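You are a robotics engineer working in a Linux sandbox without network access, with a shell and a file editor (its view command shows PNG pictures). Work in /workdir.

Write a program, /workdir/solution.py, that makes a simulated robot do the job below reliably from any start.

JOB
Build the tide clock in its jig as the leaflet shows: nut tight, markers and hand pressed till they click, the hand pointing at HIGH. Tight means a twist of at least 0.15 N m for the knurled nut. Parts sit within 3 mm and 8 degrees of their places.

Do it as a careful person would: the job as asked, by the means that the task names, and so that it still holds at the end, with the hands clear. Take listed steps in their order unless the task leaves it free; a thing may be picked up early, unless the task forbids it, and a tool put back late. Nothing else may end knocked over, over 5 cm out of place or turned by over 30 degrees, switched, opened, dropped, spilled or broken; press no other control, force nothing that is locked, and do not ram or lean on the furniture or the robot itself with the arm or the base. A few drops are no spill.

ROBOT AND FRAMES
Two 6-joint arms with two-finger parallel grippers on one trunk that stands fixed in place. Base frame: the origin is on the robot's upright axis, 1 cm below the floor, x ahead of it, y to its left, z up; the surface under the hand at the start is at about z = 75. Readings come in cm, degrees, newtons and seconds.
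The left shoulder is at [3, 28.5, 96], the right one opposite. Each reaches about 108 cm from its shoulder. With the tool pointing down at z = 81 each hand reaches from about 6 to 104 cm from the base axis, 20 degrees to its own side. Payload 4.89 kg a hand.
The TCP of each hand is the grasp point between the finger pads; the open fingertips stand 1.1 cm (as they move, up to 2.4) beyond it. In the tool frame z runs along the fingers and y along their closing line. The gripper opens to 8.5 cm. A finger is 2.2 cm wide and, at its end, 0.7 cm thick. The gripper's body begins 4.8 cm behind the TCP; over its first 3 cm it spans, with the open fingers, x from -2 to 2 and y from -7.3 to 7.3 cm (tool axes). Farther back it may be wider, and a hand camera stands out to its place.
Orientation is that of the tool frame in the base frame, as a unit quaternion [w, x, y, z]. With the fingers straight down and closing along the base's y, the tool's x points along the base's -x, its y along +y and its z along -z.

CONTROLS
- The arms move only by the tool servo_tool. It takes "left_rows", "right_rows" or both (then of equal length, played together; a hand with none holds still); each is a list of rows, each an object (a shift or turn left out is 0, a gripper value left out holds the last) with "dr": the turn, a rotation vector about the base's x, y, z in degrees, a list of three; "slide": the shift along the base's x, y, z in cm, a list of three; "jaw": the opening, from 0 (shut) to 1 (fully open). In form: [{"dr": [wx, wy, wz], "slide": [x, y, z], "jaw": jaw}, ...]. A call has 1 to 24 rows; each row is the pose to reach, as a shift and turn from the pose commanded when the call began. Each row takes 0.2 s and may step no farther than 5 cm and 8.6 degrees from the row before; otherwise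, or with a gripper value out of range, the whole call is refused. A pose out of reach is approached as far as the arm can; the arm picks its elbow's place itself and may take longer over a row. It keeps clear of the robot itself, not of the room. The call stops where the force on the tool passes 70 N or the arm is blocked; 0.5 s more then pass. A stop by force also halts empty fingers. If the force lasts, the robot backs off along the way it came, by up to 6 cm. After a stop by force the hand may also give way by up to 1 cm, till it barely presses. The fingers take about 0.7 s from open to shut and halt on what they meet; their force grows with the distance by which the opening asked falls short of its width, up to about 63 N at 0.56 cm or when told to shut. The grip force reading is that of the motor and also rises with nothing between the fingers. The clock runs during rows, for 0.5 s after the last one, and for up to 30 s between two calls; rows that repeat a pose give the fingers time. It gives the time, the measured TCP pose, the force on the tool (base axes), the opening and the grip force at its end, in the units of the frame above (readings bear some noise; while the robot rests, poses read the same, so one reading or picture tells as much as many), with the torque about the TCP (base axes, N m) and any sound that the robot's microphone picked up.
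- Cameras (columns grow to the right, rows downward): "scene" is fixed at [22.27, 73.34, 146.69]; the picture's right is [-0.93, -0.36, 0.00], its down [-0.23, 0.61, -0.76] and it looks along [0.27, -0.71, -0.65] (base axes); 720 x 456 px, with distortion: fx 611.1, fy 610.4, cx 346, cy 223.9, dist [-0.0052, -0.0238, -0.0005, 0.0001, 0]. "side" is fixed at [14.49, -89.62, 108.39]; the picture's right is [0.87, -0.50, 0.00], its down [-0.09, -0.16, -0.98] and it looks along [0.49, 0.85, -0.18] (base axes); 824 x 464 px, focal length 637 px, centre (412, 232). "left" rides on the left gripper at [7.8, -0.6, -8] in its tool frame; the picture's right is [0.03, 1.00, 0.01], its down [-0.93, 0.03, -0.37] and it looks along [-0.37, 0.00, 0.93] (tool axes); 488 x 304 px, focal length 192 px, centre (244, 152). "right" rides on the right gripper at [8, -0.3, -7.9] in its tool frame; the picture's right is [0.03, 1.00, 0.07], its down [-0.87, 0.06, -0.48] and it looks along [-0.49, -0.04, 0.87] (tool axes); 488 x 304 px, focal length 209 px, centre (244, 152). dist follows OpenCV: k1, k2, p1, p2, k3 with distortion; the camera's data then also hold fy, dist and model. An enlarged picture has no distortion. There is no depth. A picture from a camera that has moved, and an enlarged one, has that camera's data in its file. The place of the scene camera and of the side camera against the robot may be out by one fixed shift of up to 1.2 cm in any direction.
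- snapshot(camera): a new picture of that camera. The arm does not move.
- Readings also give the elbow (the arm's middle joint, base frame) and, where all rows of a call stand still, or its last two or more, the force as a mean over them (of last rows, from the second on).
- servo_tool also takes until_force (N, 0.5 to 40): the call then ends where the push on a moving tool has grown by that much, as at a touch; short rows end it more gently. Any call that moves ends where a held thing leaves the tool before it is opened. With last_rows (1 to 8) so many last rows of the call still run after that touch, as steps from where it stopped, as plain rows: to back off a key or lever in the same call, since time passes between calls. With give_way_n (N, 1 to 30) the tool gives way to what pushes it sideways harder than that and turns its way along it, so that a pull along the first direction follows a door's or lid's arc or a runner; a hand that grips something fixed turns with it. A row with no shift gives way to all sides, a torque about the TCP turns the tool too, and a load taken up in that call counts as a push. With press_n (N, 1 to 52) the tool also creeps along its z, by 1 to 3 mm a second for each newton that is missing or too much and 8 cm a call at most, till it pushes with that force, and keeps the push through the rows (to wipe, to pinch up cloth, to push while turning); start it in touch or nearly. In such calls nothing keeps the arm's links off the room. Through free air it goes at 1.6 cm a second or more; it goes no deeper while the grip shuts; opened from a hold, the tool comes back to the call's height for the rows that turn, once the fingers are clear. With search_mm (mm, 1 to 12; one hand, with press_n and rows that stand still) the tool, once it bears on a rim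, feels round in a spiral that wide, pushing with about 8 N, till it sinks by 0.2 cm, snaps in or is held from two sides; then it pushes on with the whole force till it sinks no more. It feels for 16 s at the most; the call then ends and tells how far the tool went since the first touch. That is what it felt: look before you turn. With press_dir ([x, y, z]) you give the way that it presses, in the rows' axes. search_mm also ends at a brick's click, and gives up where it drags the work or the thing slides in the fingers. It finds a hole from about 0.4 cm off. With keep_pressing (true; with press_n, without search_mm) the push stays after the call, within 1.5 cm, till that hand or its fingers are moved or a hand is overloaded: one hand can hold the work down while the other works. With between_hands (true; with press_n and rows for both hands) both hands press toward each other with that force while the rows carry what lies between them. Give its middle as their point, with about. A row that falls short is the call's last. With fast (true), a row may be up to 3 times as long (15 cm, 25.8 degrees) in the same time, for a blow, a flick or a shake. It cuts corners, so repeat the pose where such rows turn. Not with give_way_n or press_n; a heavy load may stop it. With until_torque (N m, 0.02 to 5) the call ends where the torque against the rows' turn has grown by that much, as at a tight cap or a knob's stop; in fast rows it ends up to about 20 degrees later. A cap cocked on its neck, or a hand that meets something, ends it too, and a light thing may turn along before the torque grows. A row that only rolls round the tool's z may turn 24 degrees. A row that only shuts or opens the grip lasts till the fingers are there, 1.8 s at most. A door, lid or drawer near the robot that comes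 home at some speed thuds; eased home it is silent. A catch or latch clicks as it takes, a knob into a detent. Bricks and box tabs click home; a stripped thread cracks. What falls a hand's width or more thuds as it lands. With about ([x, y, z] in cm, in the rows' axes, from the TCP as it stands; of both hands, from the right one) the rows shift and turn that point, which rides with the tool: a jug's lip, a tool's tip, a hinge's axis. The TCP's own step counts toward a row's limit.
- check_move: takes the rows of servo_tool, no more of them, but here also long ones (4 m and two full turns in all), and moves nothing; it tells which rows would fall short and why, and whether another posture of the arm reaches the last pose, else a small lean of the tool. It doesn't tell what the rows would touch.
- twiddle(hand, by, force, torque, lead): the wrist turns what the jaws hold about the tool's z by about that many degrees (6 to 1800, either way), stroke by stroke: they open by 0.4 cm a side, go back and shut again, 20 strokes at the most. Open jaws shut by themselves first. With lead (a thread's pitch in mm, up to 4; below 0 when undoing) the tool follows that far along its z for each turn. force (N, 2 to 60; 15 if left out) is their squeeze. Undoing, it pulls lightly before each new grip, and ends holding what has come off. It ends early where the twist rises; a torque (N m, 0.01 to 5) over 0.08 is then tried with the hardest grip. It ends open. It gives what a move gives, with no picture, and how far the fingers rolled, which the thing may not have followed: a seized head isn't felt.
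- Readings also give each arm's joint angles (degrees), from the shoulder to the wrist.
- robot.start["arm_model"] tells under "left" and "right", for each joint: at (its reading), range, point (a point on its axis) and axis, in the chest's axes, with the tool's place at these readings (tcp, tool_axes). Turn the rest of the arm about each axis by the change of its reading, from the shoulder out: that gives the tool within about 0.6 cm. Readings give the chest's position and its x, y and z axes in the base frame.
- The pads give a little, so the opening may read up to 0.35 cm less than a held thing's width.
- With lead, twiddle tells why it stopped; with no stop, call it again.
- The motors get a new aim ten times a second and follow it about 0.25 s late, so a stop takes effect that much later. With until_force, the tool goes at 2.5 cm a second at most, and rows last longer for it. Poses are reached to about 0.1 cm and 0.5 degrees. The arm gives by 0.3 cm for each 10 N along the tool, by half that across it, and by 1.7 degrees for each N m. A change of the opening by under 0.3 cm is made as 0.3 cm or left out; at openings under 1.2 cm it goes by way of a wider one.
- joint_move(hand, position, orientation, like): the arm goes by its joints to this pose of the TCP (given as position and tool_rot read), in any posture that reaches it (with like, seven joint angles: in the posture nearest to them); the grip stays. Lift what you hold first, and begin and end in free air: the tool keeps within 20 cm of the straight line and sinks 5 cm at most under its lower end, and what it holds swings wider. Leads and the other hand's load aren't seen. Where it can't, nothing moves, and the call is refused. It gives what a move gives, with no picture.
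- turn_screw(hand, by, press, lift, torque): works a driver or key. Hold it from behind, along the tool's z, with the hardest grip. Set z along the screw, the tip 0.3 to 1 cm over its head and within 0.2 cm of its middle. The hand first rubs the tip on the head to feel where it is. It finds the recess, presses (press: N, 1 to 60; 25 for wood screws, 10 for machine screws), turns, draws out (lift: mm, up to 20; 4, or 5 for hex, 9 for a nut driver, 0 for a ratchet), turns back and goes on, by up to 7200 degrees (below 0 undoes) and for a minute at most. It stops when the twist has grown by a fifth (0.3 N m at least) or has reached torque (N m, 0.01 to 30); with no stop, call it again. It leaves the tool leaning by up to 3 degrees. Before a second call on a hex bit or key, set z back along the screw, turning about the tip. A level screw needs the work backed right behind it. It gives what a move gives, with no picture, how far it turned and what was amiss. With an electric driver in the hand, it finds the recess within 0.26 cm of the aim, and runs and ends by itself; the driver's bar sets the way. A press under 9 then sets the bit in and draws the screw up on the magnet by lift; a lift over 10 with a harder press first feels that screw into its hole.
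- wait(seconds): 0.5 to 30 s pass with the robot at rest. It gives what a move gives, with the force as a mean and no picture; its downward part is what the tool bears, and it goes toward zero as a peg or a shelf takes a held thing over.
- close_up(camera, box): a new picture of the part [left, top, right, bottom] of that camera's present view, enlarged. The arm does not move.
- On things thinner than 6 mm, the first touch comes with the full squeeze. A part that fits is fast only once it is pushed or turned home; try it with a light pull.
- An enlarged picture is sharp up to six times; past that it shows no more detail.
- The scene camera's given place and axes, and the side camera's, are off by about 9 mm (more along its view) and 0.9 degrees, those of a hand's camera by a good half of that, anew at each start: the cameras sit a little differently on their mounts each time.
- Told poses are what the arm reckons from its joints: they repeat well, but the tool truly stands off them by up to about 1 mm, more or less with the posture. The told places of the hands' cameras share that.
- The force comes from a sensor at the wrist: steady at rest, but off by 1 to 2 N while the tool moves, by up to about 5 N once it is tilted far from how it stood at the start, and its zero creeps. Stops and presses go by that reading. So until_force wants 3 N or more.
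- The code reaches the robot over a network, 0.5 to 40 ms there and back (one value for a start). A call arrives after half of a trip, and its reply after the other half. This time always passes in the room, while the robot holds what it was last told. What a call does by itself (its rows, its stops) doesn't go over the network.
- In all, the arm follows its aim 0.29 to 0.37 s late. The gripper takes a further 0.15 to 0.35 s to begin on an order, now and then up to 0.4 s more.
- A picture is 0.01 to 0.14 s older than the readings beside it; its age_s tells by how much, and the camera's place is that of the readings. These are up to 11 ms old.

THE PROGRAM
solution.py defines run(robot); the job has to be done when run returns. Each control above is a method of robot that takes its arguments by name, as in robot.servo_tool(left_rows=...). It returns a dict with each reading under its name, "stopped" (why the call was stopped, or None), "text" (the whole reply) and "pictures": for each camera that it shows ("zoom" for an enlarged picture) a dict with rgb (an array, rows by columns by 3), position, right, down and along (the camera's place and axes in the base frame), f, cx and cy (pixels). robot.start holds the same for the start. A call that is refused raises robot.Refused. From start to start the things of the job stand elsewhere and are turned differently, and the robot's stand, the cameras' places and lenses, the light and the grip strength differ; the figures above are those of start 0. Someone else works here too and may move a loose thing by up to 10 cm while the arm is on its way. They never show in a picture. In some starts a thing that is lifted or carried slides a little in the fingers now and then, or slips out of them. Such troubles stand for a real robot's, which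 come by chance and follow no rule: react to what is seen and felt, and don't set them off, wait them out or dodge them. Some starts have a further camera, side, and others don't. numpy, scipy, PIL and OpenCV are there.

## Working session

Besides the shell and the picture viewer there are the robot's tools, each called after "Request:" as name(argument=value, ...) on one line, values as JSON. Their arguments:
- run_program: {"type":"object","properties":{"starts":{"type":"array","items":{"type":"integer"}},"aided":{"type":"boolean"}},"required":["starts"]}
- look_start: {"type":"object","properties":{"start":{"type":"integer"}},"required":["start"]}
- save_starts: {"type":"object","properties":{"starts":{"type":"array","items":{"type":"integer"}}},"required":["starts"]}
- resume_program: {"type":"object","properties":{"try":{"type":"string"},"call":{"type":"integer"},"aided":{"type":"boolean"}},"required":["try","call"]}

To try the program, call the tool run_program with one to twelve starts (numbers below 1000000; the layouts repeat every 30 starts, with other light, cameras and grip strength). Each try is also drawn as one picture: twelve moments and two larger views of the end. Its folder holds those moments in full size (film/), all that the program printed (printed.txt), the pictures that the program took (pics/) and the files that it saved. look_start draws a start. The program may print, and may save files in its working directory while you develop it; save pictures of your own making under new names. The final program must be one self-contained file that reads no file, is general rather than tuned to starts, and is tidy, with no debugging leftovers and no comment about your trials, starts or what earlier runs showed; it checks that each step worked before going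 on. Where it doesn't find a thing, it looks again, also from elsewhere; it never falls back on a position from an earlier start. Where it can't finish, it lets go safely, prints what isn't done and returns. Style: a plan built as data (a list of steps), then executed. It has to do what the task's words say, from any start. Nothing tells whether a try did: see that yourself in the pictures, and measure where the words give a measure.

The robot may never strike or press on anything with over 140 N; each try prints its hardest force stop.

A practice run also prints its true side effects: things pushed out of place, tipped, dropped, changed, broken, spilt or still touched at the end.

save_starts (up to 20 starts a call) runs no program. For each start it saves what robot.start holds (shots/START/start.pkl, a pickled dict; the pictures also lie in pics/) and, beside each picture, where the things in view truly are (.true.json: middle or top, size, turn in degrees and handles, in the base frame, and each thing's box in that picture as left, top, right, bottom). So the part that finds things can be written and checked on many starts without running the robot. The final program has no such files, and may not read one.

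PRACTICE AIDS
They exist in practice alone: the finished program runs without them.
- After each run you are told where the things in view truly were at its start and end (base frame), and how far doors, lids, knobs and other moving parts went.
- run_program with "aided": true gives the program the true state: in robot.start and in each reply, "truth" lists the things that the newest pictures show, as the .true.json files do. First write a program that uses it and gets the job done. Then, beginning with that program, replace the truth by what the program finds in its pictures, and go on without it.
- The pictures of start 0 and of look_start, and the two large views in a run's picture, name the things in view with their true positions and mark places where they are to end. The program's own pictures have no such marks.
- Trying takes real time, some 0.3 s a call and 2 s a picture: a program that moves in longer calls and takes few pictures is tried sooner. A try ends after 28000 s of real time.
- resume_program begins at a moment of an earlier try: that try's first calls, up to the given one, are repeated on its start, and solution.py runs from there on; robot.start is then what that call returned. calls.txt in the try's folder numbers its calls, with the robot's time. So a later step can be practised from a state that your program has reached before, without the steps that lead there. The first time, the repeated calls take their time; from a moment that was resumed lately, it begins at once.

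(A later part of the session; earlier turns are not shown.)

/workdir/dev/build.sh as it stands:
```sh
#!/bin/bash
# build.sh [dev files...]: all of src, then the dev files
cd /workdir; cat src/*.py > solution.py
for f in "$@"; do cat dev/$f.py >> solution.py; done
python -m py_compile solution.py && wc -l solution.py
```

```bash
cd /workdir; dev/build.sh trace full; cat src/00_head.py src/10_geom.py src/15_shapes.py src/20_view.py
```

```text
2461 solution.py
"""Builds the tide clock in its jig, as the leaflet on the bench shows."""

import collections
import functools
import itertools

import cv2
import numpy as np
from numpy.linalg import norm
from scipy import ndimage
from scipy.optimize import least_squares
from scipy.spatial.transform import Rotation


class Setback(Exception):
    """A step did not work out; it may be tried again."""


class NoWay(Setback):
    """An arm cannot get where it is wanted; it has not moved."""


# ---------------------------------------------------------------- geometry

X, Y, Z = np.eye(3)
DOWN = np.diag([-1.0, 1.0, -1.0])


def unit(v):
    v = np.asarray(v, float)
    return v / np.maximum(np.linalg.norm(v, axis=-1, keepdims=True), 1e-12)


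def turn(vector):
    """The rotation matrix of a rotation vector in degrees."""
    return cv2.Rodrigues(np.radians(np.asarray(vector, float)))[0]


def turn_between(a, b):
    """The rotation vector, in degrees, that takes orientation a to b."""
    return Rotation.from_matrix(b @ a.T).as_rotvec(degrees=True)


def swing(a, b):
    """The least rotation that takes direction a to direction b."""
    axis = np.cross(a, b)
    if norm(axis) < 1e-9:
        axis = np.cross(a, [0.6, 0.8, 0.01])
    return turn(unit(axis) * angle_between(a, b))


def angle_between(a, b):
    return np.degrees(np.arctan2(norm(np.cross(a, b)), np.dot(a, b)))


def heading(v):
    return np.degrees(np.arctan2(v[1], v[0]))


def wrap(angle):
    return (angle + 180.0) % 360.0 - 180.0


def tool(yaw=0.0, pitch=0.0):
    """Fingers down; a positive pitch raises the camera's side of the hand."""
    return turn(Z * yaw) @ turn(Y * pitch) @ DOWN


def ring(radius, z=0.0, n=36, centre=(0.0, 0.0)):
    a = np.arange(n) * 2 * np.pi / n
    return np.c_[centre[0] + radius * np.cos(a), centre[1] + radius * np.sin(a), np.full(n, z)]


def lathe(*profile):
    return np.vstack([ring(r, z, 48) for r, z in profile])


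def box(xs, ys, zs):
    return np.array(list(itertools.product(xs, ys, zs)), float)


class Pose:
    """Place, orientation and size factor of a thing."""

    def __init__(self, p, R=None, s=1.0):
        self.p = np.array(p, float)
        self.R = np.eye(3) if R is None else np.array(R, float)
        self.s = float(s)

    def world(self, local):
        return self.p + self.s * np.asarray(local, float) @ self.R.T

    def local(self, world):
        return (np.asarray(world, float) - self.p) @ self.R / self.s

    def nudged(self, d):
        """Shifted by d[:3], turned by d[3:6] and grown by the share d[6]."""
        return Pose(self.p + d[:3], turn(d[3:6]) @ self.R, self.s * (1 + d[6]))

    def shifted(self, d):
        return Pose(self.p + d, self.R, self.s)

    def spun(self, angle):
        return Pose(self.p, self.R @ turn(Z * angle), self.s)

    def turned_about(self, local, R):
        """The pose with this orientation in which one of the thing's points stays put."""
        return Pose(self.world(local) - self.s * R @ local, R, self.s)

    def towards(self, other, share):
        return Pose(self.p + share * (other.p - self.p), turn(share * turn_between(self.R, other.R)) @ self.R, self.s)

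    def carrying(self, held):
        """The pose of a thing that has the pose `held` in this frame."""
        return Pose(self.p + self.R @ held.p, self.R @ held.R, held.s)

    def holding(self, thing):
        """The pose of a thing in this frame."""
        return Pose(self.R.T @ (thing.p - self.p), self.R.T @ thing.R, thing.s)

    def holder(self, held):
        """The frame in which this pose reads as `held`."""
        R = self.R @ held.R.T
        return Pose(self.p - R @ held.p, R)

    @property
    def axis(self):
        return self.R[:, 2]

    @property
    def yaw(self):
        return heading(self.R[:, 0])

    @property
    def tilt(self):
        return angle_between(self.axis, Z)


# ---------------------------------------------------------------- the kit's shapes
# In cm at size factor 1. The x axis points to HIGH, the z axis up.

DIAL_HALF, DIAL_THICK, DIAL_RING, HOLE = 9.0, 1.2, 6.9, 0.445      # from the middle of its face
HOURS = ring(DIAL_RING, 0.0, 12) * [1, -1, 1]                       # clockwise from HIGH
DIAL_HOLES = np.vstack([HOURS, np.zeros(3)])
DIAL_BODY = box((-DIAL_HALF, DIAL_HALF), (-DIAL_HALF, DIAL_HALF), (-DIAL_THICK, 0))
PEDESTAL = lathe((7.5, -6), (7.5, -DIAL_THICK))

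JIG_HALF, JIG_THICK = 10.84, 1.15                                   # from the middle of its board's top
POCKET_INNER, POCKET_OUTER, POCKET_HEIGHT, POCKET_GAP = 2.9, 3.79, 0.57, 1.1
JIG_BOARD = box((-JIG_HALF, JIG_HALF), (-JIG_HALF, JIG_HALF), (-JIG_THICK, 0))
JIG_SCREWS = box((-9.81, 9.81), (-9.81, 9.81), (0,))
JIG_POSTS = box((-7.2, 7.2), (-7.2, 7.2), (0,))
JIG_PINS = np.vstack([box((-9.5, 9.5), (-6.83, 6.83), (0,)), box((-6.83, 6.83), (-9.5, 9.5), (0,))])
JIG_FITTINGS = ([box((-POCKET_OUTER, POCKET_OUTER), (-POCKET_OUTER, POCKET_OUTER), (0, POCKET_HEIGHT))]
                + [lathe((0.85, 0), (0.85, 1.6)) + post for post in JIG_POSTS]
                + [lathe((0.42, 0), (0.42, 2.9)) + pin for pin in JIG_PINS])

RACK_DEEP, RACK_WIDE, RACK_THICK = 6.8, 8.8, 1.6                    # from the middle of its block's top
TRAY_END, TRAY_TOP = -12.5, -1.2
RACK_HOLES = box((-4.6, 0, 4.6), (-6.6, -2.2, 2.2, 6.6), (0,))
WASHER_POST = np.array([-10.0, 6.2, -0.2])
RACK_BLOCK = box((-RACK_DEEP, RACK_DEEP), (-RACK_WIDE, RACK_WIDE), (-RACK_THICK, 0))
TRAY = box((TRAY_END, 0), (-RACK_WIDE, RACK_WIDE), (-RACK_THICK, TRAY_TOP))
PEG = [lathe((0.6, -1), (0.6, 0)) + WASHER_POST, lathe((0.3, 0), (0.3, 0.5)) + WASHER_POST]

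CASE_HALF, CASE_HEIGHT, THREAD_TOP, SPINDLE_TOP = 2.8, 1.6, 3.9, 4.87  # from the middle of its foot
CASE = box((-CASE_HALF, CASE_HALF), (-CASE_HALF, CASE_HALF), (0, CASE_HEIGHT))
HANGER = box((CASE_HALF, 5.2), (-0.9, 0.9), (0.2, 0.35))
THREAD = lathe((0.4, CASE_HEIGHT), (0.4, THREAD_TOP - 0.17), (0.28, THREAD_TOP))
SPINDLE = lathe((0.2, THREAD_TOP), (0.2, SPINDLE_TOP - 0.06), (0.14, SPINDLE_TOP))

WASHER_RADIUS, WASHER_THICK = 1.01, 0.18
WASHER = lathe((WASHER_RADIUS, 0), (WASHER_RADIUS, WASHER_THICK))
NUT_RADIUS, NUT_THICK = 1.1, 0.8
NUT = lathe((NUT_RADIUS - 0.05, 0), (NUT_RADIUS, 0.07), (NUT_RADIUS, NUT_THICK - 0.07), (NUT_RADIUS - 0.05, NUT_THICK))

HEAD_RADIUS, HEAD_HEIGHT, STEM_RADIUS, STEM_LENGTH = 0.85, 1.4, 0.4, 0.95  # from under its head
HEAD = lathe((HEAD_RADIUS, 0), (HEAD_RADIUS, 0.87), (0.7, 1.24), (0.31, HEAD_HEIGHT))
STEM = lathe((STEM_RADIUS, 0), (STEM_RADIUS, 0.09 - STEM_LENGTH), (0.31, -STEM_LENGTH))

HUB_RADIUS, HUB_HEIGHT = 0.7, 1.37                                  # from the middle of its hub's foot
HUB = lathe((HUB_RADIUS, 0), (HUB_RADIUS, 1.05), (0.41, 1.3), (0.05, HUB_HEIGHT))
POINTER = np.vstack([box((0.5,), (-0.35, 0.35), (0, 0.13)), box((5.2,), (-0.115, 0.115), (0, 0.13))])
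TAIL = np.vstack([box((-0.5,), (-0.3, 0.3), (0, 0.13)), box((-2.0,), (-0.5, 0.5), (0, 0.13))])

BODIES = {"movement": [CASE, HANGER, THREAD, SPINDLE], "dial": [DIAL_BODY], "washer": [WASHER],
          "nut": [NUT], "marker": [HEAD, STEM], "hand": [HUB, POINTER, TAIL]}
MIDDLES = {"movement": Z * 0.8, "washer": Z * 0.1, "nut": Z * 0.45, "marker": Z * 0.6, "hand": Z * 0.6}
LUMP = lathe((1.1, -1), (1.1, 1))                                   # a loose thing not yet made out

TOLD_TABLE = 75.0
TOP = box((20, 200), (-200, 200), (-50, 0))
TRUNK = box((-20, 15), (-56, 56), (80, 96))
KEEP_OUT = [box((36, 90), (-150, 150), (-5, 120)),                  # from the jig: the wall
            box((-40, 40), (-150, -56), (-5, 18))]                  # and the neighbour's work
NEIGHBOURS_EASEL = np.array([10.0, -68.0, -1.0])
SCRAP_HEIGHT = 2.4

LEAFLET_LEAN = 60.0                                                 # from the middle of its foot, x up the sheet
EASEL = box((0, 31), (-21.2, 21.2), (-12, 0))
SHEET = np.array([[0.8, -21, 0], [30.8, -21, 0], [30.8, 21, 0], [0.8, 21, 0]])
PLAN_MIDDLE, PLAN_HALF, PLAN_RING = np.array([5.3, -12.6, 0]), 3.43, 2.2   # its view from above
ICONS = [box((18.15,), right + np.array([0, 2.75, 5.5]), (0,)) for right in (1.0, -9.1, -19.1)]  # of the marker steps

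TINTS = {"blue marker": (-0.45, 0.68), "aqua marker": (-0.58, 0.05), "green marker": (-0.74, -0.54),
         "white marker": (0.0, 0.0), "brown marker": (0.52, -0.52), "washer": (0.0, 0.05), "nut": (0.3, -1.0),
         "hand": (1.25, -0.08), "stem": (0.2, -0.55)}


# ---------------------------------------------------------------- pictures


class View:
    """A picture with its camera; `mount` corrects its told place and axes, `white` is its tint of grey."""

    def __init__(self, picture, mount=None, white=0.0):
        self.rgb = np.asarray(picture["rgb"], np.float32)
        self.told = Pose(picture["position"], Rotation.from_matrix(
            np.array([picture["right"], picture["down"], picture["along"]]).T).as_matrix())
        self.f = float(picture["f"])
        self.centre = np.array([picture["cx"], picture["cy"]], float) - 0.5
        self.size = np.array(self.rgb.shape[1::-1])
        self.mount, self.white = np.zeros(6) if mount is None else mount, white
        self.hidden = np.zeros(self.rgb.shape[:2], np.uint8)
        self.smooth = cv2.GaussianBlur(self.rgb, (0, 0), 0.8)

    @property
    def camera(self):
        return self.told.carrying(Pose(self.mount[:3], turn(self.mount[3:])))

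    def hues(self):
        """The picture with its colours stressed over its shading."""
        logs = np.log(self.smooth + 10.0)
        return 80.0 * (logs - 0.5 * logs.mean(-1, keepdims=True))

    def darkness(self):
        return -self.smooth.mean(-1)

    def reduced(self, factor):
        """The same view with fewer pixels."""
        size = self.size // factor
        rgb, hidden = (cv2.resize(image[:size[1] * factor, :size[0] * factor], size, interpolation=cv2.INTER_AREA)
                       for image in (self.rgb, self.hidden))
        cx, cy = (self.centre + 0.5) / factor
        view = View(dict(zip(("right", "down", "along"), self.told.R.T), position=self.told.p,
                         rgb=rgb, f=self.f / factor, cx=cx, cy=cy), self.mount, self.white)
        view.hidden = hidden
        return view

    def project(self, points):
        c = self.camera.local(points)
        return self.centre + self.f * c[..., :2] / np.maximum(c[..., 2:], 0.5)

    def rays(self, uv):
        d = (np.asarray(uv, float) - self.centre) / self.f
        return unit(np.concatenate([d, np.ones_like(d[..., :1])], -1) @ self.camera.R.T)

    def on_plane(self, uv, point, normal=Z):
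        eye, rays = self.camera.p, self.rays(uv)
        return eye + rays * (np.dot(point - eye, normal) / (rays @ normal))[..., None]

    def pixels_per_cm(self, point):
        return self.f / max(self.camera.local(point)[2], 1.0)

    def hide(self, points, margin=2):
        """Marks what the convex body with these corners covers."""
        hull = cv2.convexHull(np.clip(self.project(points), -2e4, 2e4).round().astype(np.int32))
        cv2.fillConvexPoly(self.hidden, hull, 1)
        cv2.polylines(self.hidden, [hull], True, 1, 2 * margin + 1)

    def shows(self, uv):
        inside = ((uv > 1) & (uv < self.size - 2)).all(-1)
        ij = np.clip(np.nan_to_num(uv), 0, self.size - 1).round().astype(int)
        return inside & (self.hidden[ij[..., 1], ij[..., 0]] == 0)

    def sample(self, uv, image=None):
        image = self.smooth if image is None else image
        grid = np.asarray(uv, np.float32).reshape(-1, uv.shape[-2], 2)
        out = cv2.remap(image, grid, None, cv2.INTER_LINEAR, borderMode=cv2.BORDER_REPLICATE)
        return out.reshape(uv.shape[:-1] + image.shape[2:])

    def flat(self, frame, xs, ys):
        """The picture laid onto the x-y plane of a frame (rows along x), and where it is valid."""
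        grid = np.stack(np.broadcast_arrays(xs[:, None], ys[None, :], 0.0), -1)
        uv = self.project(frame.world(grid))
        return self.sample(uv), self.shows(uv)

    def edges(self, uv, normals, reach, image=None):
        """The distance along each normal to the strongest colour edge, and its strength.

        With a one-channel image, only a fall of its value along the normal counts.
        """
        steps = np.arange(-reach - 2, reach + 2.1, 0.5)
        line = uv[:, None] + steps[None, :, None] * normals[:, None]
        along = (normals[:, ::-1] * [1, -1])[:, None]
        values = sum(self.sample(line + k * along, image) for k in (-1.5, 0, 1.5)) / 3
        fall = contrast(values[:, :-4] - values[:, 4:])
        steps = steps[2:-2]
        best = (fall * np.exp(-0.4 * (steps / reach) ** 2))[:, 1:-1].argmax(1) + 1
        rows = np.arange(len(uv))
        before, peak, after = (fall[rows, best + k] for k in (-1, 0, 1))
        shift = np.clip(0.25 * (after - before) / np.maximum(2 * peak - before - after, 1e-6), -0.5, 0.5)
        offset = steps[best] + shift
        found = self.shows(uv + offset[:, None] * normals) & (np.abs(offset) <= reach)
        return offset, np.maximum(peak, 0) * found


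def path_edge(view, pose, corners, spacing=5.0, closed=True):
    """Points along a line of a thing, with the picture's normals.

    For a loop that runs anticlockwise as the camera sees it, they point outward.
    """
    a = np.asarray(corners, float)
    b = np.roll(a, -1, 0)
    if not closed:
        a, b = a[:-1], b[:-1]
    run = view.project(pose.world(b)) - view.project(pose.world(a))
    length = np.r_[0, np.cumsum(norm(run, axis=1))]
    count = int(np.clip(length[-1] / spacing, 12 if closed else 3, 240))
    at = (np.arange(count) + 0.5) * length[-1] / count
    k = np.clip(np.searchsorted(length, at) - 1, 0, len(a) - 1)
    share = ((at - length[k]) / np.maximum(length[k + 1] - length[k], 1e-9))[:, None]
    return a[k] + share * (b[k] - a[k]), unit(run[k][:, ::-1] * [-1, 1])


def hull_of(view, pose, body):
    """The corners of a convex body that make up its outline in the picture."""
    uv = view.project(pose.world(body)).astype(np.float32)
    return body[cv2.convexHull(uv, clockwise=True, returnPoints=False)[:, 0]]


def depth_in(view, pose, body, uv):
    """How many pixels inside the outline of a convex body these pixels lie."""
    a = view.project(pose.world(hull_of(view, pose, body)))
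    normals = unit((np.roll(a, -1, 0) - a)[:, ::-1] * [-1, 1])
    return ((a * normals).sum(1) - uv @ normals.T).min(-1)


def silhouette(view, pose, bodies, spacing=4.0):
    """The outer outline of several convex bodies, as a list of edges."""
    edges = []
    for body in bodies:
        local, normals = path_edge(view, pose, hull_of(view, pose, body), spacing)
        uv = view.project(pose.world(local))
        keep = np.ones(len(uv), bool)
        for other in bodies:
            if other is not body:
                keep &= depth_in(view, pose, other, uv) < -1.5
        edges.append((local[keep], normals[keep]))
    return edges


def settle(residual, spread, start=None, rounds=4):
    """Robust least squares; `spread` is each unknown's prior deviation (0: fixed)."""
    spread = np.asarray(spread, float)
    free = np.flatnonzero(spread)
    x = np.zeros(len(spread)) if start is None else start.copy()
    for _ in range(rounds):
        r = residual(x)
        J = np.stack([(residual(x + 1e-4 * np.eye(len(x))[i]) - r) * 1e4 for i in free], 1)
        w = 1 / (1 + r ** 2) ** 1.5
        prior = 1 / spread[free] ** 2
        x[free] -= np.linalg.solve(J.T @ (J * w[:, None]) + np.diag(prior), J.T @ (w * r) + prior * x[free])
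    return x


def fit(views, pose, outline, spread, reaches=(8, 4, 2, 2), layer="smooth", is_round=False):
    """Draws a thing's outline onto the edges in the pictures.

    `spread` bounds the seven changes of Pose.nudged; a round thing is not spun about its
    axis. Returns the pose and the share of the visible outline that lies on an edge.
    """
    def nudged(d):
        return pose.nudged(np.r_[d[:3], d[3:6] - is_round * pose.axis * (pose.axis @ d[3:6]), d[6]])

    x, share = np.zeros(7), 0.0
    for reach in reaches:
        now, matches, total = nudged(x), [], 0
        for view in views:
            local, normals = (np.vstack(part) for part in zip(*outline(view, now)))
            uv = view.project(now.world(local))
            seen = view.shows(uv)
            if not seen.any():
                continue
            local, normals, uv = local[seen], normals[seen], uv[seen]
            offset, strength = view.edges(uv, normals, reach, getattr(view, layer))
            ok = strength > 4.5
            total += len(ok)
            matches.append((view, local[ok], normals[ok], (uv + offset[:, None] * normals)[ok]))
        if sum(len(m[1]) for m in matches) < 8:
            return now, 0.0

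        def misses(d, matches=matches):
            moved = nudged(d)
            return np.concatenate([((v.project(moved.world(local)) - to) * n).sum(1) for v, local, n, to in matches])

        tolerance = max(1.0, reach / 2)
        x = settle(lambda d: misses(d) / tolerance, spread, x, 3)
        share = (np.abs(misses(x)) < max(1.2, 0.04 * views[0].pixels_per_cm(pose.p))).sum() / total
    return nudged(x), share


def snap(view, pose, outline, reach, layer="smooth"):
    """Slides a thing level, by up to `reach` cm, to where its outline meets the most edges."""
    local, normals = (np.vstack(part) for part in zip(*outline(view, pose)))
    uv = view.project(pose.world(local))
    keep = np.flatnonzero(view.shows(uv))
    if len(keep) < 8:
        return pose, 0.0
    keep = keep[::1 + len(keep) // 160]
    best, pixels = np.zeros(2), reach * view.pixels_per_cm(pose.p)
    stride = max(1.0, pixels / 20)
    for span, step in ((pixels, stride), (stride, 0.75)):
        steps = np.arange(-(span // step), span // step + 1) * step
        shifts = best + box(steps, steps, (0,))[:, :2]
        score = edginess(view, uv[keep] + shifts[:, None], normals[keep] * max(1.0, 0.7 * step), layer)
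        best = shifts[score.argmax()]
    return Pose(view.on_plane(view.project(pose.p) + best, pose.p), pose.R, pose.s), score.max()


def edginess(view, uv, across, layer):
    """How strongly the colour changes across each row of outline pixels."""
    image = getattr(view, layer)
    return np.sqrt(np.clip(contrast(view.sample(uv - across, image) - view.sample(uv + across, image)), 0, 60)).mean(1)


def evidence(views, pose, outline, layer):
    """How well the whole outline is borne out by the pictures."""
    scores = []
    for view in views:
        local, normals = (np.vstack(part) for part in zip(*outline(view, pose)))
        uv = view.project(pose.world(local))
        seen = view.shows(uv)
        scores.append(edginess(view, uv[None, seen], 1.2 * normals[seen], layer)[0] if seen.any() else 0.0)
    return np.mean(scores)


def meeting_point(views, points):
    """Where the lines from the cameras through these points come closest."""
    rays = [unit(point - view.camera.p) for view, point in zip(views, points)]
    across = [1.001 * np.eye(3) - np.outer(ray, ray) for ray in rays]
    return np.linalg.solve(sum(across), sum(a @ point for a, point in zip(across, points)))


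def contrast(fall):
    """The strength of colour differences; one-channel differences keep their sign."""
    if fall.ndim < 3:
        return fall
    grey = fall.mean(-1, keepdims=True)
    return np.sqrt(grey[..., 0] ** 2 + 3 * ((fall - grey) ** 2).sum(-1))


def tint(rgb):
    """The logarithms of red and of blue over green."""
    logs = np.log(np.asarray(rgb, np.float32) + 4.0)
    return logs[..., [0, 2]] - logs[..., [1]]


def chroma(shade):
    """A tint as a complex number: its angle is the hue, its length the depth of the colour."""
    rgb = np.insert(np.exp(shade), 1, 1.0, axis=-1)
    return rgb @ np.exp(2j * np.pi * np.arange(3) / 3) / rgb.max(-1)


def square(half, z=0.0):
    return np.array([[-half, -half, z], [half, -half, z], [half, half, z], [-half, half, z]])
```

```bash
cd /workdir; cat src/30_find.py src/35_parts.py
```

```text
# ---------------------------------------------------------------- finding the large things

BENCH_X, BENCH_Y = (15.0, 108.0), (-66.0, 66.0)


def dial_outline(view, pose):
    return [path_edge(view, pose, ring(HOLE, -0.08, 24, hole), 3.0) for hole in DIAL_HOLES]


def face_outline(view, pose):
    return dial_outline(view, pose) + silhouette(view, pose, [DIAL_BODY], 4.0)


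def jig_outline(view, pose):
    edges = silhouette(view, pose, [JIG_BOARD], 5.0)
    edges += [path_edge(view, pose, ring(0.385, 0.0, 24, screw), 3.0) for screw in JIG_SCREWS]
    for half in (POCKET_INNER, POCKET_OUTER):
        wall = np.vstack([[half, POCKET_GAP, POCKET_HEIGHT], np.roll(square(half, POCKET_HEIGHT), 2, 0),
                          [half, -POCKET_GAP, POCKET_HEIGHT]])
        edges.append(path_edge(view, pose, wall, 5.0, closed=False))
    return edges


def rack_outline(view, pose):
    block = square(1.0) * [RACK_DEEP, RACK_WIDE, 0]
    tray = [[x, y, TRAY_TOP] for x, y in ((-RACK_DEEP - 1, RACK_WIDE), (TRAY_END, RACK_WIDE),
                                          (TRAY_END, -RACK_WIDE), (-RACK_DEEP - 1, -RACK_WIDE))]
    return [path_edge(view, pose, block), path_edge(view, pose, tray, closed=False)]


def plan_outline(view, pose):
    return [path_edge(view, pose, square(PLAN_HALF) + PLAN_MIDDLE, 2.0)]


def leaflet_outline(view, pose):
    return [path_edge(view, pose, SHEET[::-1], 6.0)] + plan_outline(view, pose)


def dark_spots(view, z):
    """The places of round dark spots of a hole's size on a level at this height."""
    xs, ys = np.arange(*BENCH_X, 0.12), np.arange(*BENCH_Y, 0.12)
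    image, valid = view.flat(Pose(Z * z), xs, ys)
    grey = image.mean(-1)
    around = cv2.morphologyEx(grey, cv2.MORPH_CLOSE, cv2.getStructuringElement(cv2.MORPH_ELLIPSE, (15, 15)))
    _, _, stats, centres = cv2.connectedComponentsWithStats(((grey < 0.68 * around) & valid).astype(np.uint8))
    wide, high, area = stats[:, 2], stats[:, 3], stats[:, 4]
    ok = (area > 10) & (area < 100) & (area > 0.55 * wide * high) & (np.abs(np.log(wide / high)) < 0.6)
    return np.c_[xs[0] + 0.12 * centres[ok, 1], ys[0] + 0.12 * centres[ok, 0], np.full(ok.sum(), z)]


def spot_dial(views, z):
    """The dial's rough pose from its ring of holes, but for its turn by whole hours."""
    spots = np.vstack([dark_spots(view, z) for view in views])
    flat = spots[:, 0] + 1j * spots[:, 1]
    hours = np.exp(1j * np.arange(12) * np.pi / 6)
    most, found = 6.5, None
    for centre in flat:
        near = flat[np.abs(np.abs(flat - centre) / DIAL_RING - 1) < 0.2] - centre
        for arm in near:
            score = np.exp(-(np.abs(arm * hours[:, None] - near).min(1) / 0.5) ** 2).sum()
            if score > most:
                most = score
                found = Pose([centre.real, centre.imag, z], turn(Z * np.angle(arm, True)), abs(arm) / DIAL_RING)
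    return found


def ink(views, dial, points):
    """How far each point, from 0 to 1, differs in brightness from the dial's face."""
    total, count = np.full(len(points), 0.005), np.full(len(points), 0.01)
    for view in views:
        uv, face = view.project(points), view.project(dial.world(ring(5.8, 0, 90)))
        red, blank = (np.log(view.sample(pixels)[:, 0] + 1) for pixels in (uv, face))
        total += view.shows(uv) * np.clip(np.abs(red - np.median(blank)) / 0.4, 0, 1)
        count += view.shows(uv)
    return total / count


def orient_dial(views, dial):
    """Turns the dial by whole hours till its corners and the bars printed beside HIGH agree."""
    across = np.r_[np.linspace(5.9, 8.0, 8), -np.linspace(5.9, 8.0, 8)]
    bars, blank = box((7.2, 8.1), across, (0,)), box((6.3, -6.3, -7.2, -8.1), across, (0,))
    trials = [dial.spun(30 * k) for k in range(12)]
    scores = [ink(views, dial, trial.world(bars)).mean() - 2 * ink(views, dial, trial.world(blank)).mean()
              for trial in trials]
    return trials[np.argmax(scores)], max(scores) - sorted(scores)[-2]


def fit_dial_face(views, dial):
    """The dial's pose near a guess, however it leans, and the share of its outline that is seen."""
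    middle = meeting_point(views, [snap(view, dial, face_outline, 1.6)[0].p for view in views])
    fits = []
    for lean in np.vstack([np.zeros(3), ring(7, 0, 6), ring(15, 0, 12)]):
        guess = Pose(middle, turn(lean) @ dial.R, dial.s)
        fits.append(fit(views, guess, face_outline, (1, 1, 0.5, 3, 3, 4, 0), (8, 6, 4, 2, 2)))
        if fits[-1][1] > 0.65:
            break
    return max(fits, key=lambda found: found[1])


def fit_leaflet(views, guess):
    """The leaflet's pose somewhere beside a guess, and the share of its outline that is seen."""
    fits = []
    for yaw, aside in itertools.product((0, -5, 5, -12, 12), (0, -8, 8, -16, 16)):
        rough = Pose(guess.world(aside * Y), turn(Z * yaw) @ guess.R)
        rough, _ = snap(views[int(aside > 0)], rough, leaflet_outline, 7.0, "darkness")
        fits.append(fit(views, rough, leaflet_outline, (3, 3, 0.2, 1, 1, 6, 0.02), (12, 6, 3, 2), "darkness"))
        if fits[-1][1] > 0.9:
            break
    return max(fits, key=lambda found: found[1])


def best_rectangles(inside, outside, cell, halves, yaws, count=3):
    """The best (score, row, column, yaw) of rectangles that hold `inside` and are ringed by `outside`."""
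    n = int((np.hypot(*halves) + 2.5) / cell)
    grid = np.stack(np.mgrid[-n:n + 1, -n:n + 1], -1) * cell
    scores = []
    for yaw in yaws:
        beyond = (np.abs(grid @ turn(Z * yaw)[:2, :2]) - halves).max(-1)
        core = (beyond < 0) * (1.0 + 3.0 * (beyond > -1.5))
        rim = 1.0 * ((beyond > 0) & (beyond < 1.5))
        scores.append(sum(cv2.filter2D(image.astype(np.float32), -1, kernel / kernel.sum(),
                                       borderType=cv2.BORDER_CONSTANT)
                          for image, kernel in ((inside, core), (outside, rim))))
    top, which = np.max(scores, 0), np.argmax(scores, 0)
    found = []
    for _ in range(count):
        i, j = np.unravel_index(top.argmax(), top.shape)
        found.append((top[i, j], i, j, yaws[which[i, j]]))
        cv2.circle(top, (int(j), int(i)), int(min(halves) / cell), -9.0, -1)
    return found


def bench_tint(image, valid):
    """The tint of the green bench top: the commonest greenish one."""
    tints = tint(image[valid])
    counts, reds, blues = np.histogram2d(tints[:, 0], tints[:, 1], 40, [[-0.9, -0.08], [-0.7, 0.15]])
    i, j = np.unravel_index(ndimage.gaussian_filter(counts, 1.5, mode="constant").argmax(), counts.shape)
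    return np.array([reds[i:i + 2].mean(), blues[j:j + 2].mean()])


def spot_slabs(view, z, halves, wooden):
    """Rough poses of wooden or else black rectangles of this size on the bench, the likeliest first."""
    cell = 0.3
    xs, ys = np.arange(*BENCH_X, cell), np.arange(*BENCH_Y, cell)
    image, valid = view.flat(Pose(Z * z), xs, ys)
    off, grey = tint(image) - bench_tint(image, valid), image.mean(-1)
    green = ramp(norm(off, axis=-1), 0.24, 0.14) * valid
    if wooden:
        alike = ramp(off[..., 0] - off[..., 1], 0.3, 0.45) * (off[..., 0] < 1.0) * valid
    else:
        alike = (1 - green) * ramp(grey / np.average(grey, weights=green + 1e-9), 1.3, 0.9) * valid
        alike *= ramp(norm(tint(image) - view.white, axis=-1), 0.45, 0.3)
    yaws = np.arange(0, 90 if halves[0] == halves[1] else 180, 3)
    found = best_rectangles(alike - green, 0.5 * (green - alike), cell, np.array(halves), yaws)
    return [Pose([xs[i], ys[j], z], turn(Z * yaw)) for score, i, j, yaw in found if score > 0.6]


def spot_scrap_tray(view, ground):
    """The pose and body of the red scrap tray to the right of this frame on the bench, or None."""
    cell = 0.3
    xs, ys = np.arange(-22.0, 26.0, cell), np.arange(-76.0, -30.0, cell)
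    image, valid = view.flat(ground.shifted(0.7 * SCRAP_HEIGHT * Z), xs, ys)
    colour = chroma(tint(image) - view.white)
    red = (np.abs(colour) > 0.45) & (np.abs(np.angle(colour, True) + 5) < 30) & valid
    red = cv2.morphologyEx(red.astype(np.uint8), cv2.MORPH_OPEN, np.ones((4, 4), np.uint8))
    outlines = cv2.findContours(red.T.copy(), cv2.RETR_EXTERNAL, cv2.CHAIN_APPROX_NONE)[0]
    patch = max(outlines, key=cv2.contourArea, default=None)
    if patch is None or cv2.contourArea(patch) * cell ** 2 < 30:
        return None
    (i, j), sides, yaw = cv2.minAreaRect(patch)
    deep, wide = np.array(sides) * cell / 2 + 0.6
    return (ground.carrying(Pose([xs[0] + cell * i, ys[0] + cell * j, 0], turn(Z * yaw))),
            box((-deep, deep), (-wide, wide), (0, SCRAP_HEIGHT)))


def ramp(value, zero, one):
    return np.clip((value - zero) / (one - zero), 0, 1)


def quarter_turns(pose):
    return [pose.spun(angle) for angle in (0, 90, 180, 270)]


def locate(views, guesses, outline, reach, layer="smooth"):
    """The best fit of an upright thing from several guesses, and the share of its outline that is seen."""
    fits = [fit(views, snap(views[0], guess, outline, reach, layer)[0], outline,
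                (2, 2, 1, 0, 0, 8, 0.004), (12, 6, 3, 2, 2), layer) for guess in guesses]
    return max(fits, key=lambda found: evidence(views, found[0], outline, layer))


def solve_mount(sightings, dial, felt=None):
    """Corrects a hand camera's mount, in place, from its views of the dial; returns the dial's pose.

    Each sighting is a view with the holes it shows and their pixels. Every view may
    be off by a small shift of its own, as the arm's reckoning is. `felt` is a point of
    the dial's face that the fingers have touched.
    """
    mount = sightings[0][0].mount

    def misses(x):
        mount[:] = x[:6]
        pose = dial.nudged(x[6:13])
        seen = [(view.project(pose.world(holes) + shift) - uv).ravel()
                for (view, holes, uv), shift in zip(sightings, x[13:].reshape(-1, 3))]
        return np.concatenate(seen + [[0.0 if felt is None else 30 * pose.local(felt)[2]]])

    spread = np.r_[0.5, 0.5, 1.2, 0.5, 0.5, 0.5, 3, 3, 3, 0.1, 0.1, 5, 0.1, np.full(3 * len(sightings), 0.04)]
    start = np.r_[mount, np.zeros(len(spread) - 6)]
    x = least_squares(lambda x: np.r_[misses(x) / 0.4, x / spread], start, x_scale=spread).x
    misses(x)
    return dial.nudged(x[6:13]), np.abs(x[13:]).max()


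# ---------------------------------------------------------------- finding the small parts


class Spot:
    """Something small on the bench; it has a name once it has been made out."""

    def __init__(self, p, shade, strength, name=None):
        self.p, self.tint, self.strength = p, shade, strength
        self.name, self.seat, self.vain_looks = name, None, 0

    def doubt(self, name):
        """How unlikely it is to be the part of this name; a marker may show by its stem alone."""
        if self.name:
            return -1.0 if self.name == name else np.inf
        off = unlikeness(self.tint, name)
        if "marker" in name:
            off = min(off, 0.9 + unlikeness(self.tint, "stem"))
        return off + 8 * max(0.0, 0.36 - self.strength) + 0.7 * self.vain_looks


class Part:
    """A part of the kit; while it is held, `grip` is its pose in the tool's frame.

    `down` is the way it was lifted from, in the same frame. Once it is on the way to its `seat`,
    `clicks` is the count of those heard until then.
    """

    def __init__(self, kind, pose, colour=None):
        self.kind, self.pose, self.colour = kind, pose, colour
        self.grip = self.down = self.seat = self.clicks = None
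        self.fitted = False

    @property
    def name(self):
        return " ".join(filter(None, (self.colour, self.kind)))

    @property
    def middle(self):
        return self.pose.world(MIDDLES[self.kind])


def marker_outline(view, pose):
    head, stem = silhouette(view, pose, [HEAD, STEM], 3.0)
    if pose.local(view.camera.p)[2] < 0:
        stem = path_edge(view, pose, hull_of(view, pose, STEM), 3.0)
    return [head, stem]


def head_outline(view, pose):
    return silhouette(view, pose, [HEAD], 3.0)


def nut_outline(view, pose):
    top = NUT_THICK - 0.03 if pose.local(view.camera.p)[2] > 0 else 0.03
    return silhouette(view, pose, [NUT], 9.0) + [path_edge(view, pose, ring(radius, top), 3.0)
                                                 for radius in (HOLE - 0.02, NUT_RADIUS - 0.02)]


def washer_outline(view, pose):
    return [path_edge(view, pose, ring(radius, WASHER_THICK - 0.03), 3.0) for radius in (HOLE, WASHER_RADIUS)]


def hand_outline(view, pose):
    return silhouette(view, pose, BODIES["hand"], 3.0)


def hub_outline(view, pose):
    return silhouette(view, pose, BODIES["hand"], 2.0)[:1]


def movement_outline(view, pose):
    return silhouette(view, pose, [CASE, HANGER, THREAD])[:2] + silhouette(view, pose, [THREAD, SPINDLE])


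OUTLINES = {"marker": marker_outline, "nut": nut_outline, "washer": washer_outline, "hand": hand_outline,
            "movement": movement_outline}


def fit_part(views, kind, pose, spread, reaches, outline=None):
    """Flat parts show best as they are; those with deep shadows show best by their hue."""
    layer = "hues" if kind in ("marker", "movement") else "smooth"
    is_round = kind in ("marker", "nut", "washer") or outline is hub_outline
    return fit(views, pose, outline or OUTLINES[kind], spread, reaches, layer, is_round)


def disc_mean(image, radius):
    disc = cv2.getStructuringElement(cv2.MORPH_ELLIPSE, (2 * radius + 1, 2 * radius + 1))
    return cv2.filter2D(image, -1, disc / disc.sum())


def spots_in(view, middle, half):
    """The patches of a small part's size that differ from their surroundings, on the level of a point."""
    cell = 0.1
    steps = np.arange(-half - 2.0, half + 2.0, cell)
    image, valid = view.flat(Pose(middle), steps, steps)
    core, fine = (np.dstack([tint(mean) - view.white, 0.3 * np.log(mean.mean(-1) + 4)]).astype(np.float32)
                  for mean in (disc_mean(image, 7), disc_mean(image, 2)))
    around = ring(15, 0, 12)[:, :2].round().astype(int)
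    gaps = [norm(core - np.roll(fine, shift, (0, 1)), axis=-1) for shift in around]
    rough = cv2.GaussianBlur(np.sort(gaps, 0)[1:5].mean(0), (0, 0), 2.5)
    inner = ndimage.minimum_filter(valid, 21) & (np.abs(steps) < half) & (np.abs(steps) < half)[:, None]
    nearby = np.argwhere(np.ones((13, 13))) - 6
    spots = []
    peaks = (rough == ndimage.maximum_filter(rough, 15)) & (rough > 0.1)
    peaks[len(steps) // 2, len(steps) // 2] = True
    for peak in np.argwhere(peaks & inner):
        centres = (peak + nearby)[:, None, ::-1]
        outside = view.sample(centres + around, fine)
        inside = np.array([view.sample(centres + ring(radius, 0, 8)[:, :2], fine) for radius in (4.2, 7.2)])
        gaps = np.sort(norm(inside[:, :, :, None] - outside[:, None], axis=-1), -1)[..., 1:5].mean(-1)
        strength = np.sort(gaps, -1)[..., :3].mean(-1)
        which, best = np.unravel_index(strength.argmax(), strength.shape)
        if strength.max() > 0.14:
            weights = np.maximum(strength[which] - 0.85 * strength.max(), 0)
            place = steps[0] + cell * (peak + np.average(nearby, 0, weights))
            spots.append(Spot(middle + [*place, 0], np.median(inside[which, best, :, :2], 0), strength.max()))
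    return [spot for spot in spots
            if not any(same_spot(spot, other) and other.strength > spot.strength for other in spots)]


def same_spot(one, other, within=1.3):
    return norm((one.p - other.p)[:2]) < within and norm(one.tint - other.tint) < 0.25 + 0.45 * norm(one.tint)


def unlikeness(shade, name):
    """How far a tint is from that of a part; strong colours vary more, and mostly in depth."""
    usual = chroma(TINTS[name])
    off = (chroma(shade) - usual) * np.exp(-1j * np.angle(usual))
    leeway = np.where(off.real > 0, 0.4, 0.8) if abs(usual) > 0.2 else 1.0
    return np.hypot(leeway * off.real, off.imag) / (0.15 + 0.2 * abs(usual))


def marker_colour(shade):
    return min((name for name in TINTS if "marker" in name), key=lambda name: unlikeness(shade, name)).split()[0]


def tint_at(view, points):
    return tint(view.sample(view.project(points)).mean(0)) - view.white


def hub_and_tip(view, spot):
    """Where the slim thing of a spot's hue is thickest, and its far end, both on the spot's level."""
    cell = 0.06
    steps = np.arange(-8.0, 8.0, cell)
    image, valid = view.flat(Pose(spot.p), steps, steps)
    colour = chroma(tint(image) - view.white)
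    red = ndimage.binary_fill_holes((np.abs(np.angle(colour / chroma(spot.tint), True)) < 11) & (np.abs(colour) > 0.42))
    depth = cell * ndimage.distance_transform_edt(red & valid)
    depth *= ~ndimage.maximum_filter(depth > 1.2, round(3.0 / cell))
    labels, offsets = ndimage.label(depth, np.ones((3, 3)))[0].ravel(), box(steps, steps, (0,))
    own = labels == labels[np.argmin(norm(offsets, axis=1) + 99 * (depth.ravel() < 0.35))]
    hub = np.median(offsets[own & (depth.ravel() >= 0.9 * depth.ravel()[own].max())], 0)
    return spot.p + hub, spot.p + offsets[own][norm(offsets[own] - hub, axis=1).argmax()]


def hand_postures(views, spot, scale):
    """The poses in which the clock's hand may be lying at a spot."""
    hubs, tips = np.swapaxes([hub_and_tip(view, spot) for view in views], 0, 1)
    middle, longest = meeting_point(views, hubs), norm(tips - hubs, axis=1).argmax()
    pointer = POINTER[-4:].mean(0) - MIDDLES["hand"]
    for roll, drop in itertools.product(range(0, 360, 45), (0.0, 0.8)):
        level = middle + turn(X * roll) @ pointer - drop * Z
        way = views[longest].on_plane(views[longest].project(tips[longest]), level) - middle
        R = turn(Z * heading(way)) @ turn(X * roll)
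        R = swing(R @ pointer, way) @ R
        yield Pose(middle - scale * R @ MIDDLES["hand"], R, scale)


def postures(piece, views, spot, scale):
    """The poses in which a part may be lying, of which this piece shows as the spot."""
    if piece == "hand":
        return hand_postures(views, spot, scale)
    tilts = {"nut": (0, 90), "washer": (0,)}.get(piece, (0, 65, 90, 120, 180))
    turns = [turn(Z * yaw) @ turn(Y * tilt) for tilt in tilts for yaw in range(0, 360, 30 if tilt % 180 else 360)]
    return [Pose(spot.p - scale * R @ MIDDLES.get(piece, -Z * STEM_LENGTH / 2), R, scale) for R in turns]


def head_colour(view, pose):
    uv = view.project(pose.world(ring(0.6, 0.6, 16)))
    if pose.local(view.camera.p)[2] < 0:
        uv = uv[np.argsort(depth_in(view, pose, STEM, uv))[:8]]
    return marker_colour(tint(view.sample(uv).mean(0)) - view.white)


def footing(floors, kind, pose):
    """How well a part at this pose rests on the surface below it: 1 at the best, 0 where it would be sunk in."""
    gap = pose.world(BODIES[kind][0])[:, 2].min() - floors.top(pose.world(MIDDLES[kind]) + 0.8 * Z)
    return np.interp(gap, (-1.0, -0.45, 0.45, 0.9), (0.0, 1.0, 1.0, 0.88))


def make_out(views, spot, floors, scale):
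    """The small part that a spot turns out to be in close views, or None."""
    sightings = [min((seen for seen in spots_in(view, spot.p, 1.8) if same_spot(spot, seen, 2.5)), default=spot,
                     key=lambda seen: norm(seen.p - spot.p) - 3 * seen.strength) for view in views]
    if all(seen is spot for seen in sightings):
        spot.strength = min(spot.strength, 0.2)
    places, shades = zip(*((seen.p, seen.tint) for seen in sightings))
    seen = Spot(meeting_point(views, places), np.mean(shades, 0), spot.strength)
    coarse = [view.reduced(max(1, round(view.pixels_per_cm(seen.p) / 20))) for view in views]
    spread, fits = (0.3, 0.3, 0.3, 15, 15, 15, 0), []
    for piece in {name.split()[-1] for name in TINTS if unlikeness(seen.tint, name) < 1.5}:
        kind = "marker" if piece == "stem" else piece
        for guess in postures(piece, views, seen, scale):
            pose, share = fit_part(coarse, kind, guess, spread, (5, 3, 2))
            score = evidence(coarse, pose, OUTLINES[kind], "hues") * share ** 0.5 * footing(floors, kind, pose)
            fits.append((score, kind, pose))
    if not fits:
        return None
    _, kind, pose = max(fits, key=lambda found: found[0])
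    pose, share = fit_part(views, kind, pose, spread, (5, 3, 2))
    lean = pose.tilt - 90 * round(pose.tilt / 90)
    level = pose.turned_about(MIDDLES[kind], turn(unit(np.cross(pose.axis, Z)) * lean) @ pose.R)
    level, level_share = fit_part(views, kind, level, (0.2, 0.2, 0.2, 0, 0, 5, 0), (6, 4, 3, 2))
    if abs(lean) < 20 and level_share > share - (0.15 if abs(lean) < 9 else 0.06):
        pose, share = level, level_share
    if kind == "marker" and pose.tilt < 30:
        headstand = fit_part(views, kind, pose.turned_about(MIDDLES[kind], DOWN), spread, (8, 5, 3, 2))
        note("headstand", share, *headstand)
        pose, share = headstand if headstand[1] > 0.85 * share else (pose, share)
    note("made out", kind, pose, share, seen.tint)
    if share < 0.64 - 0.07 * spot.vain_looks:
        return None
    return Part(kind, pose, head_colour(views[0], pose) if kind == "marker" else None)
```

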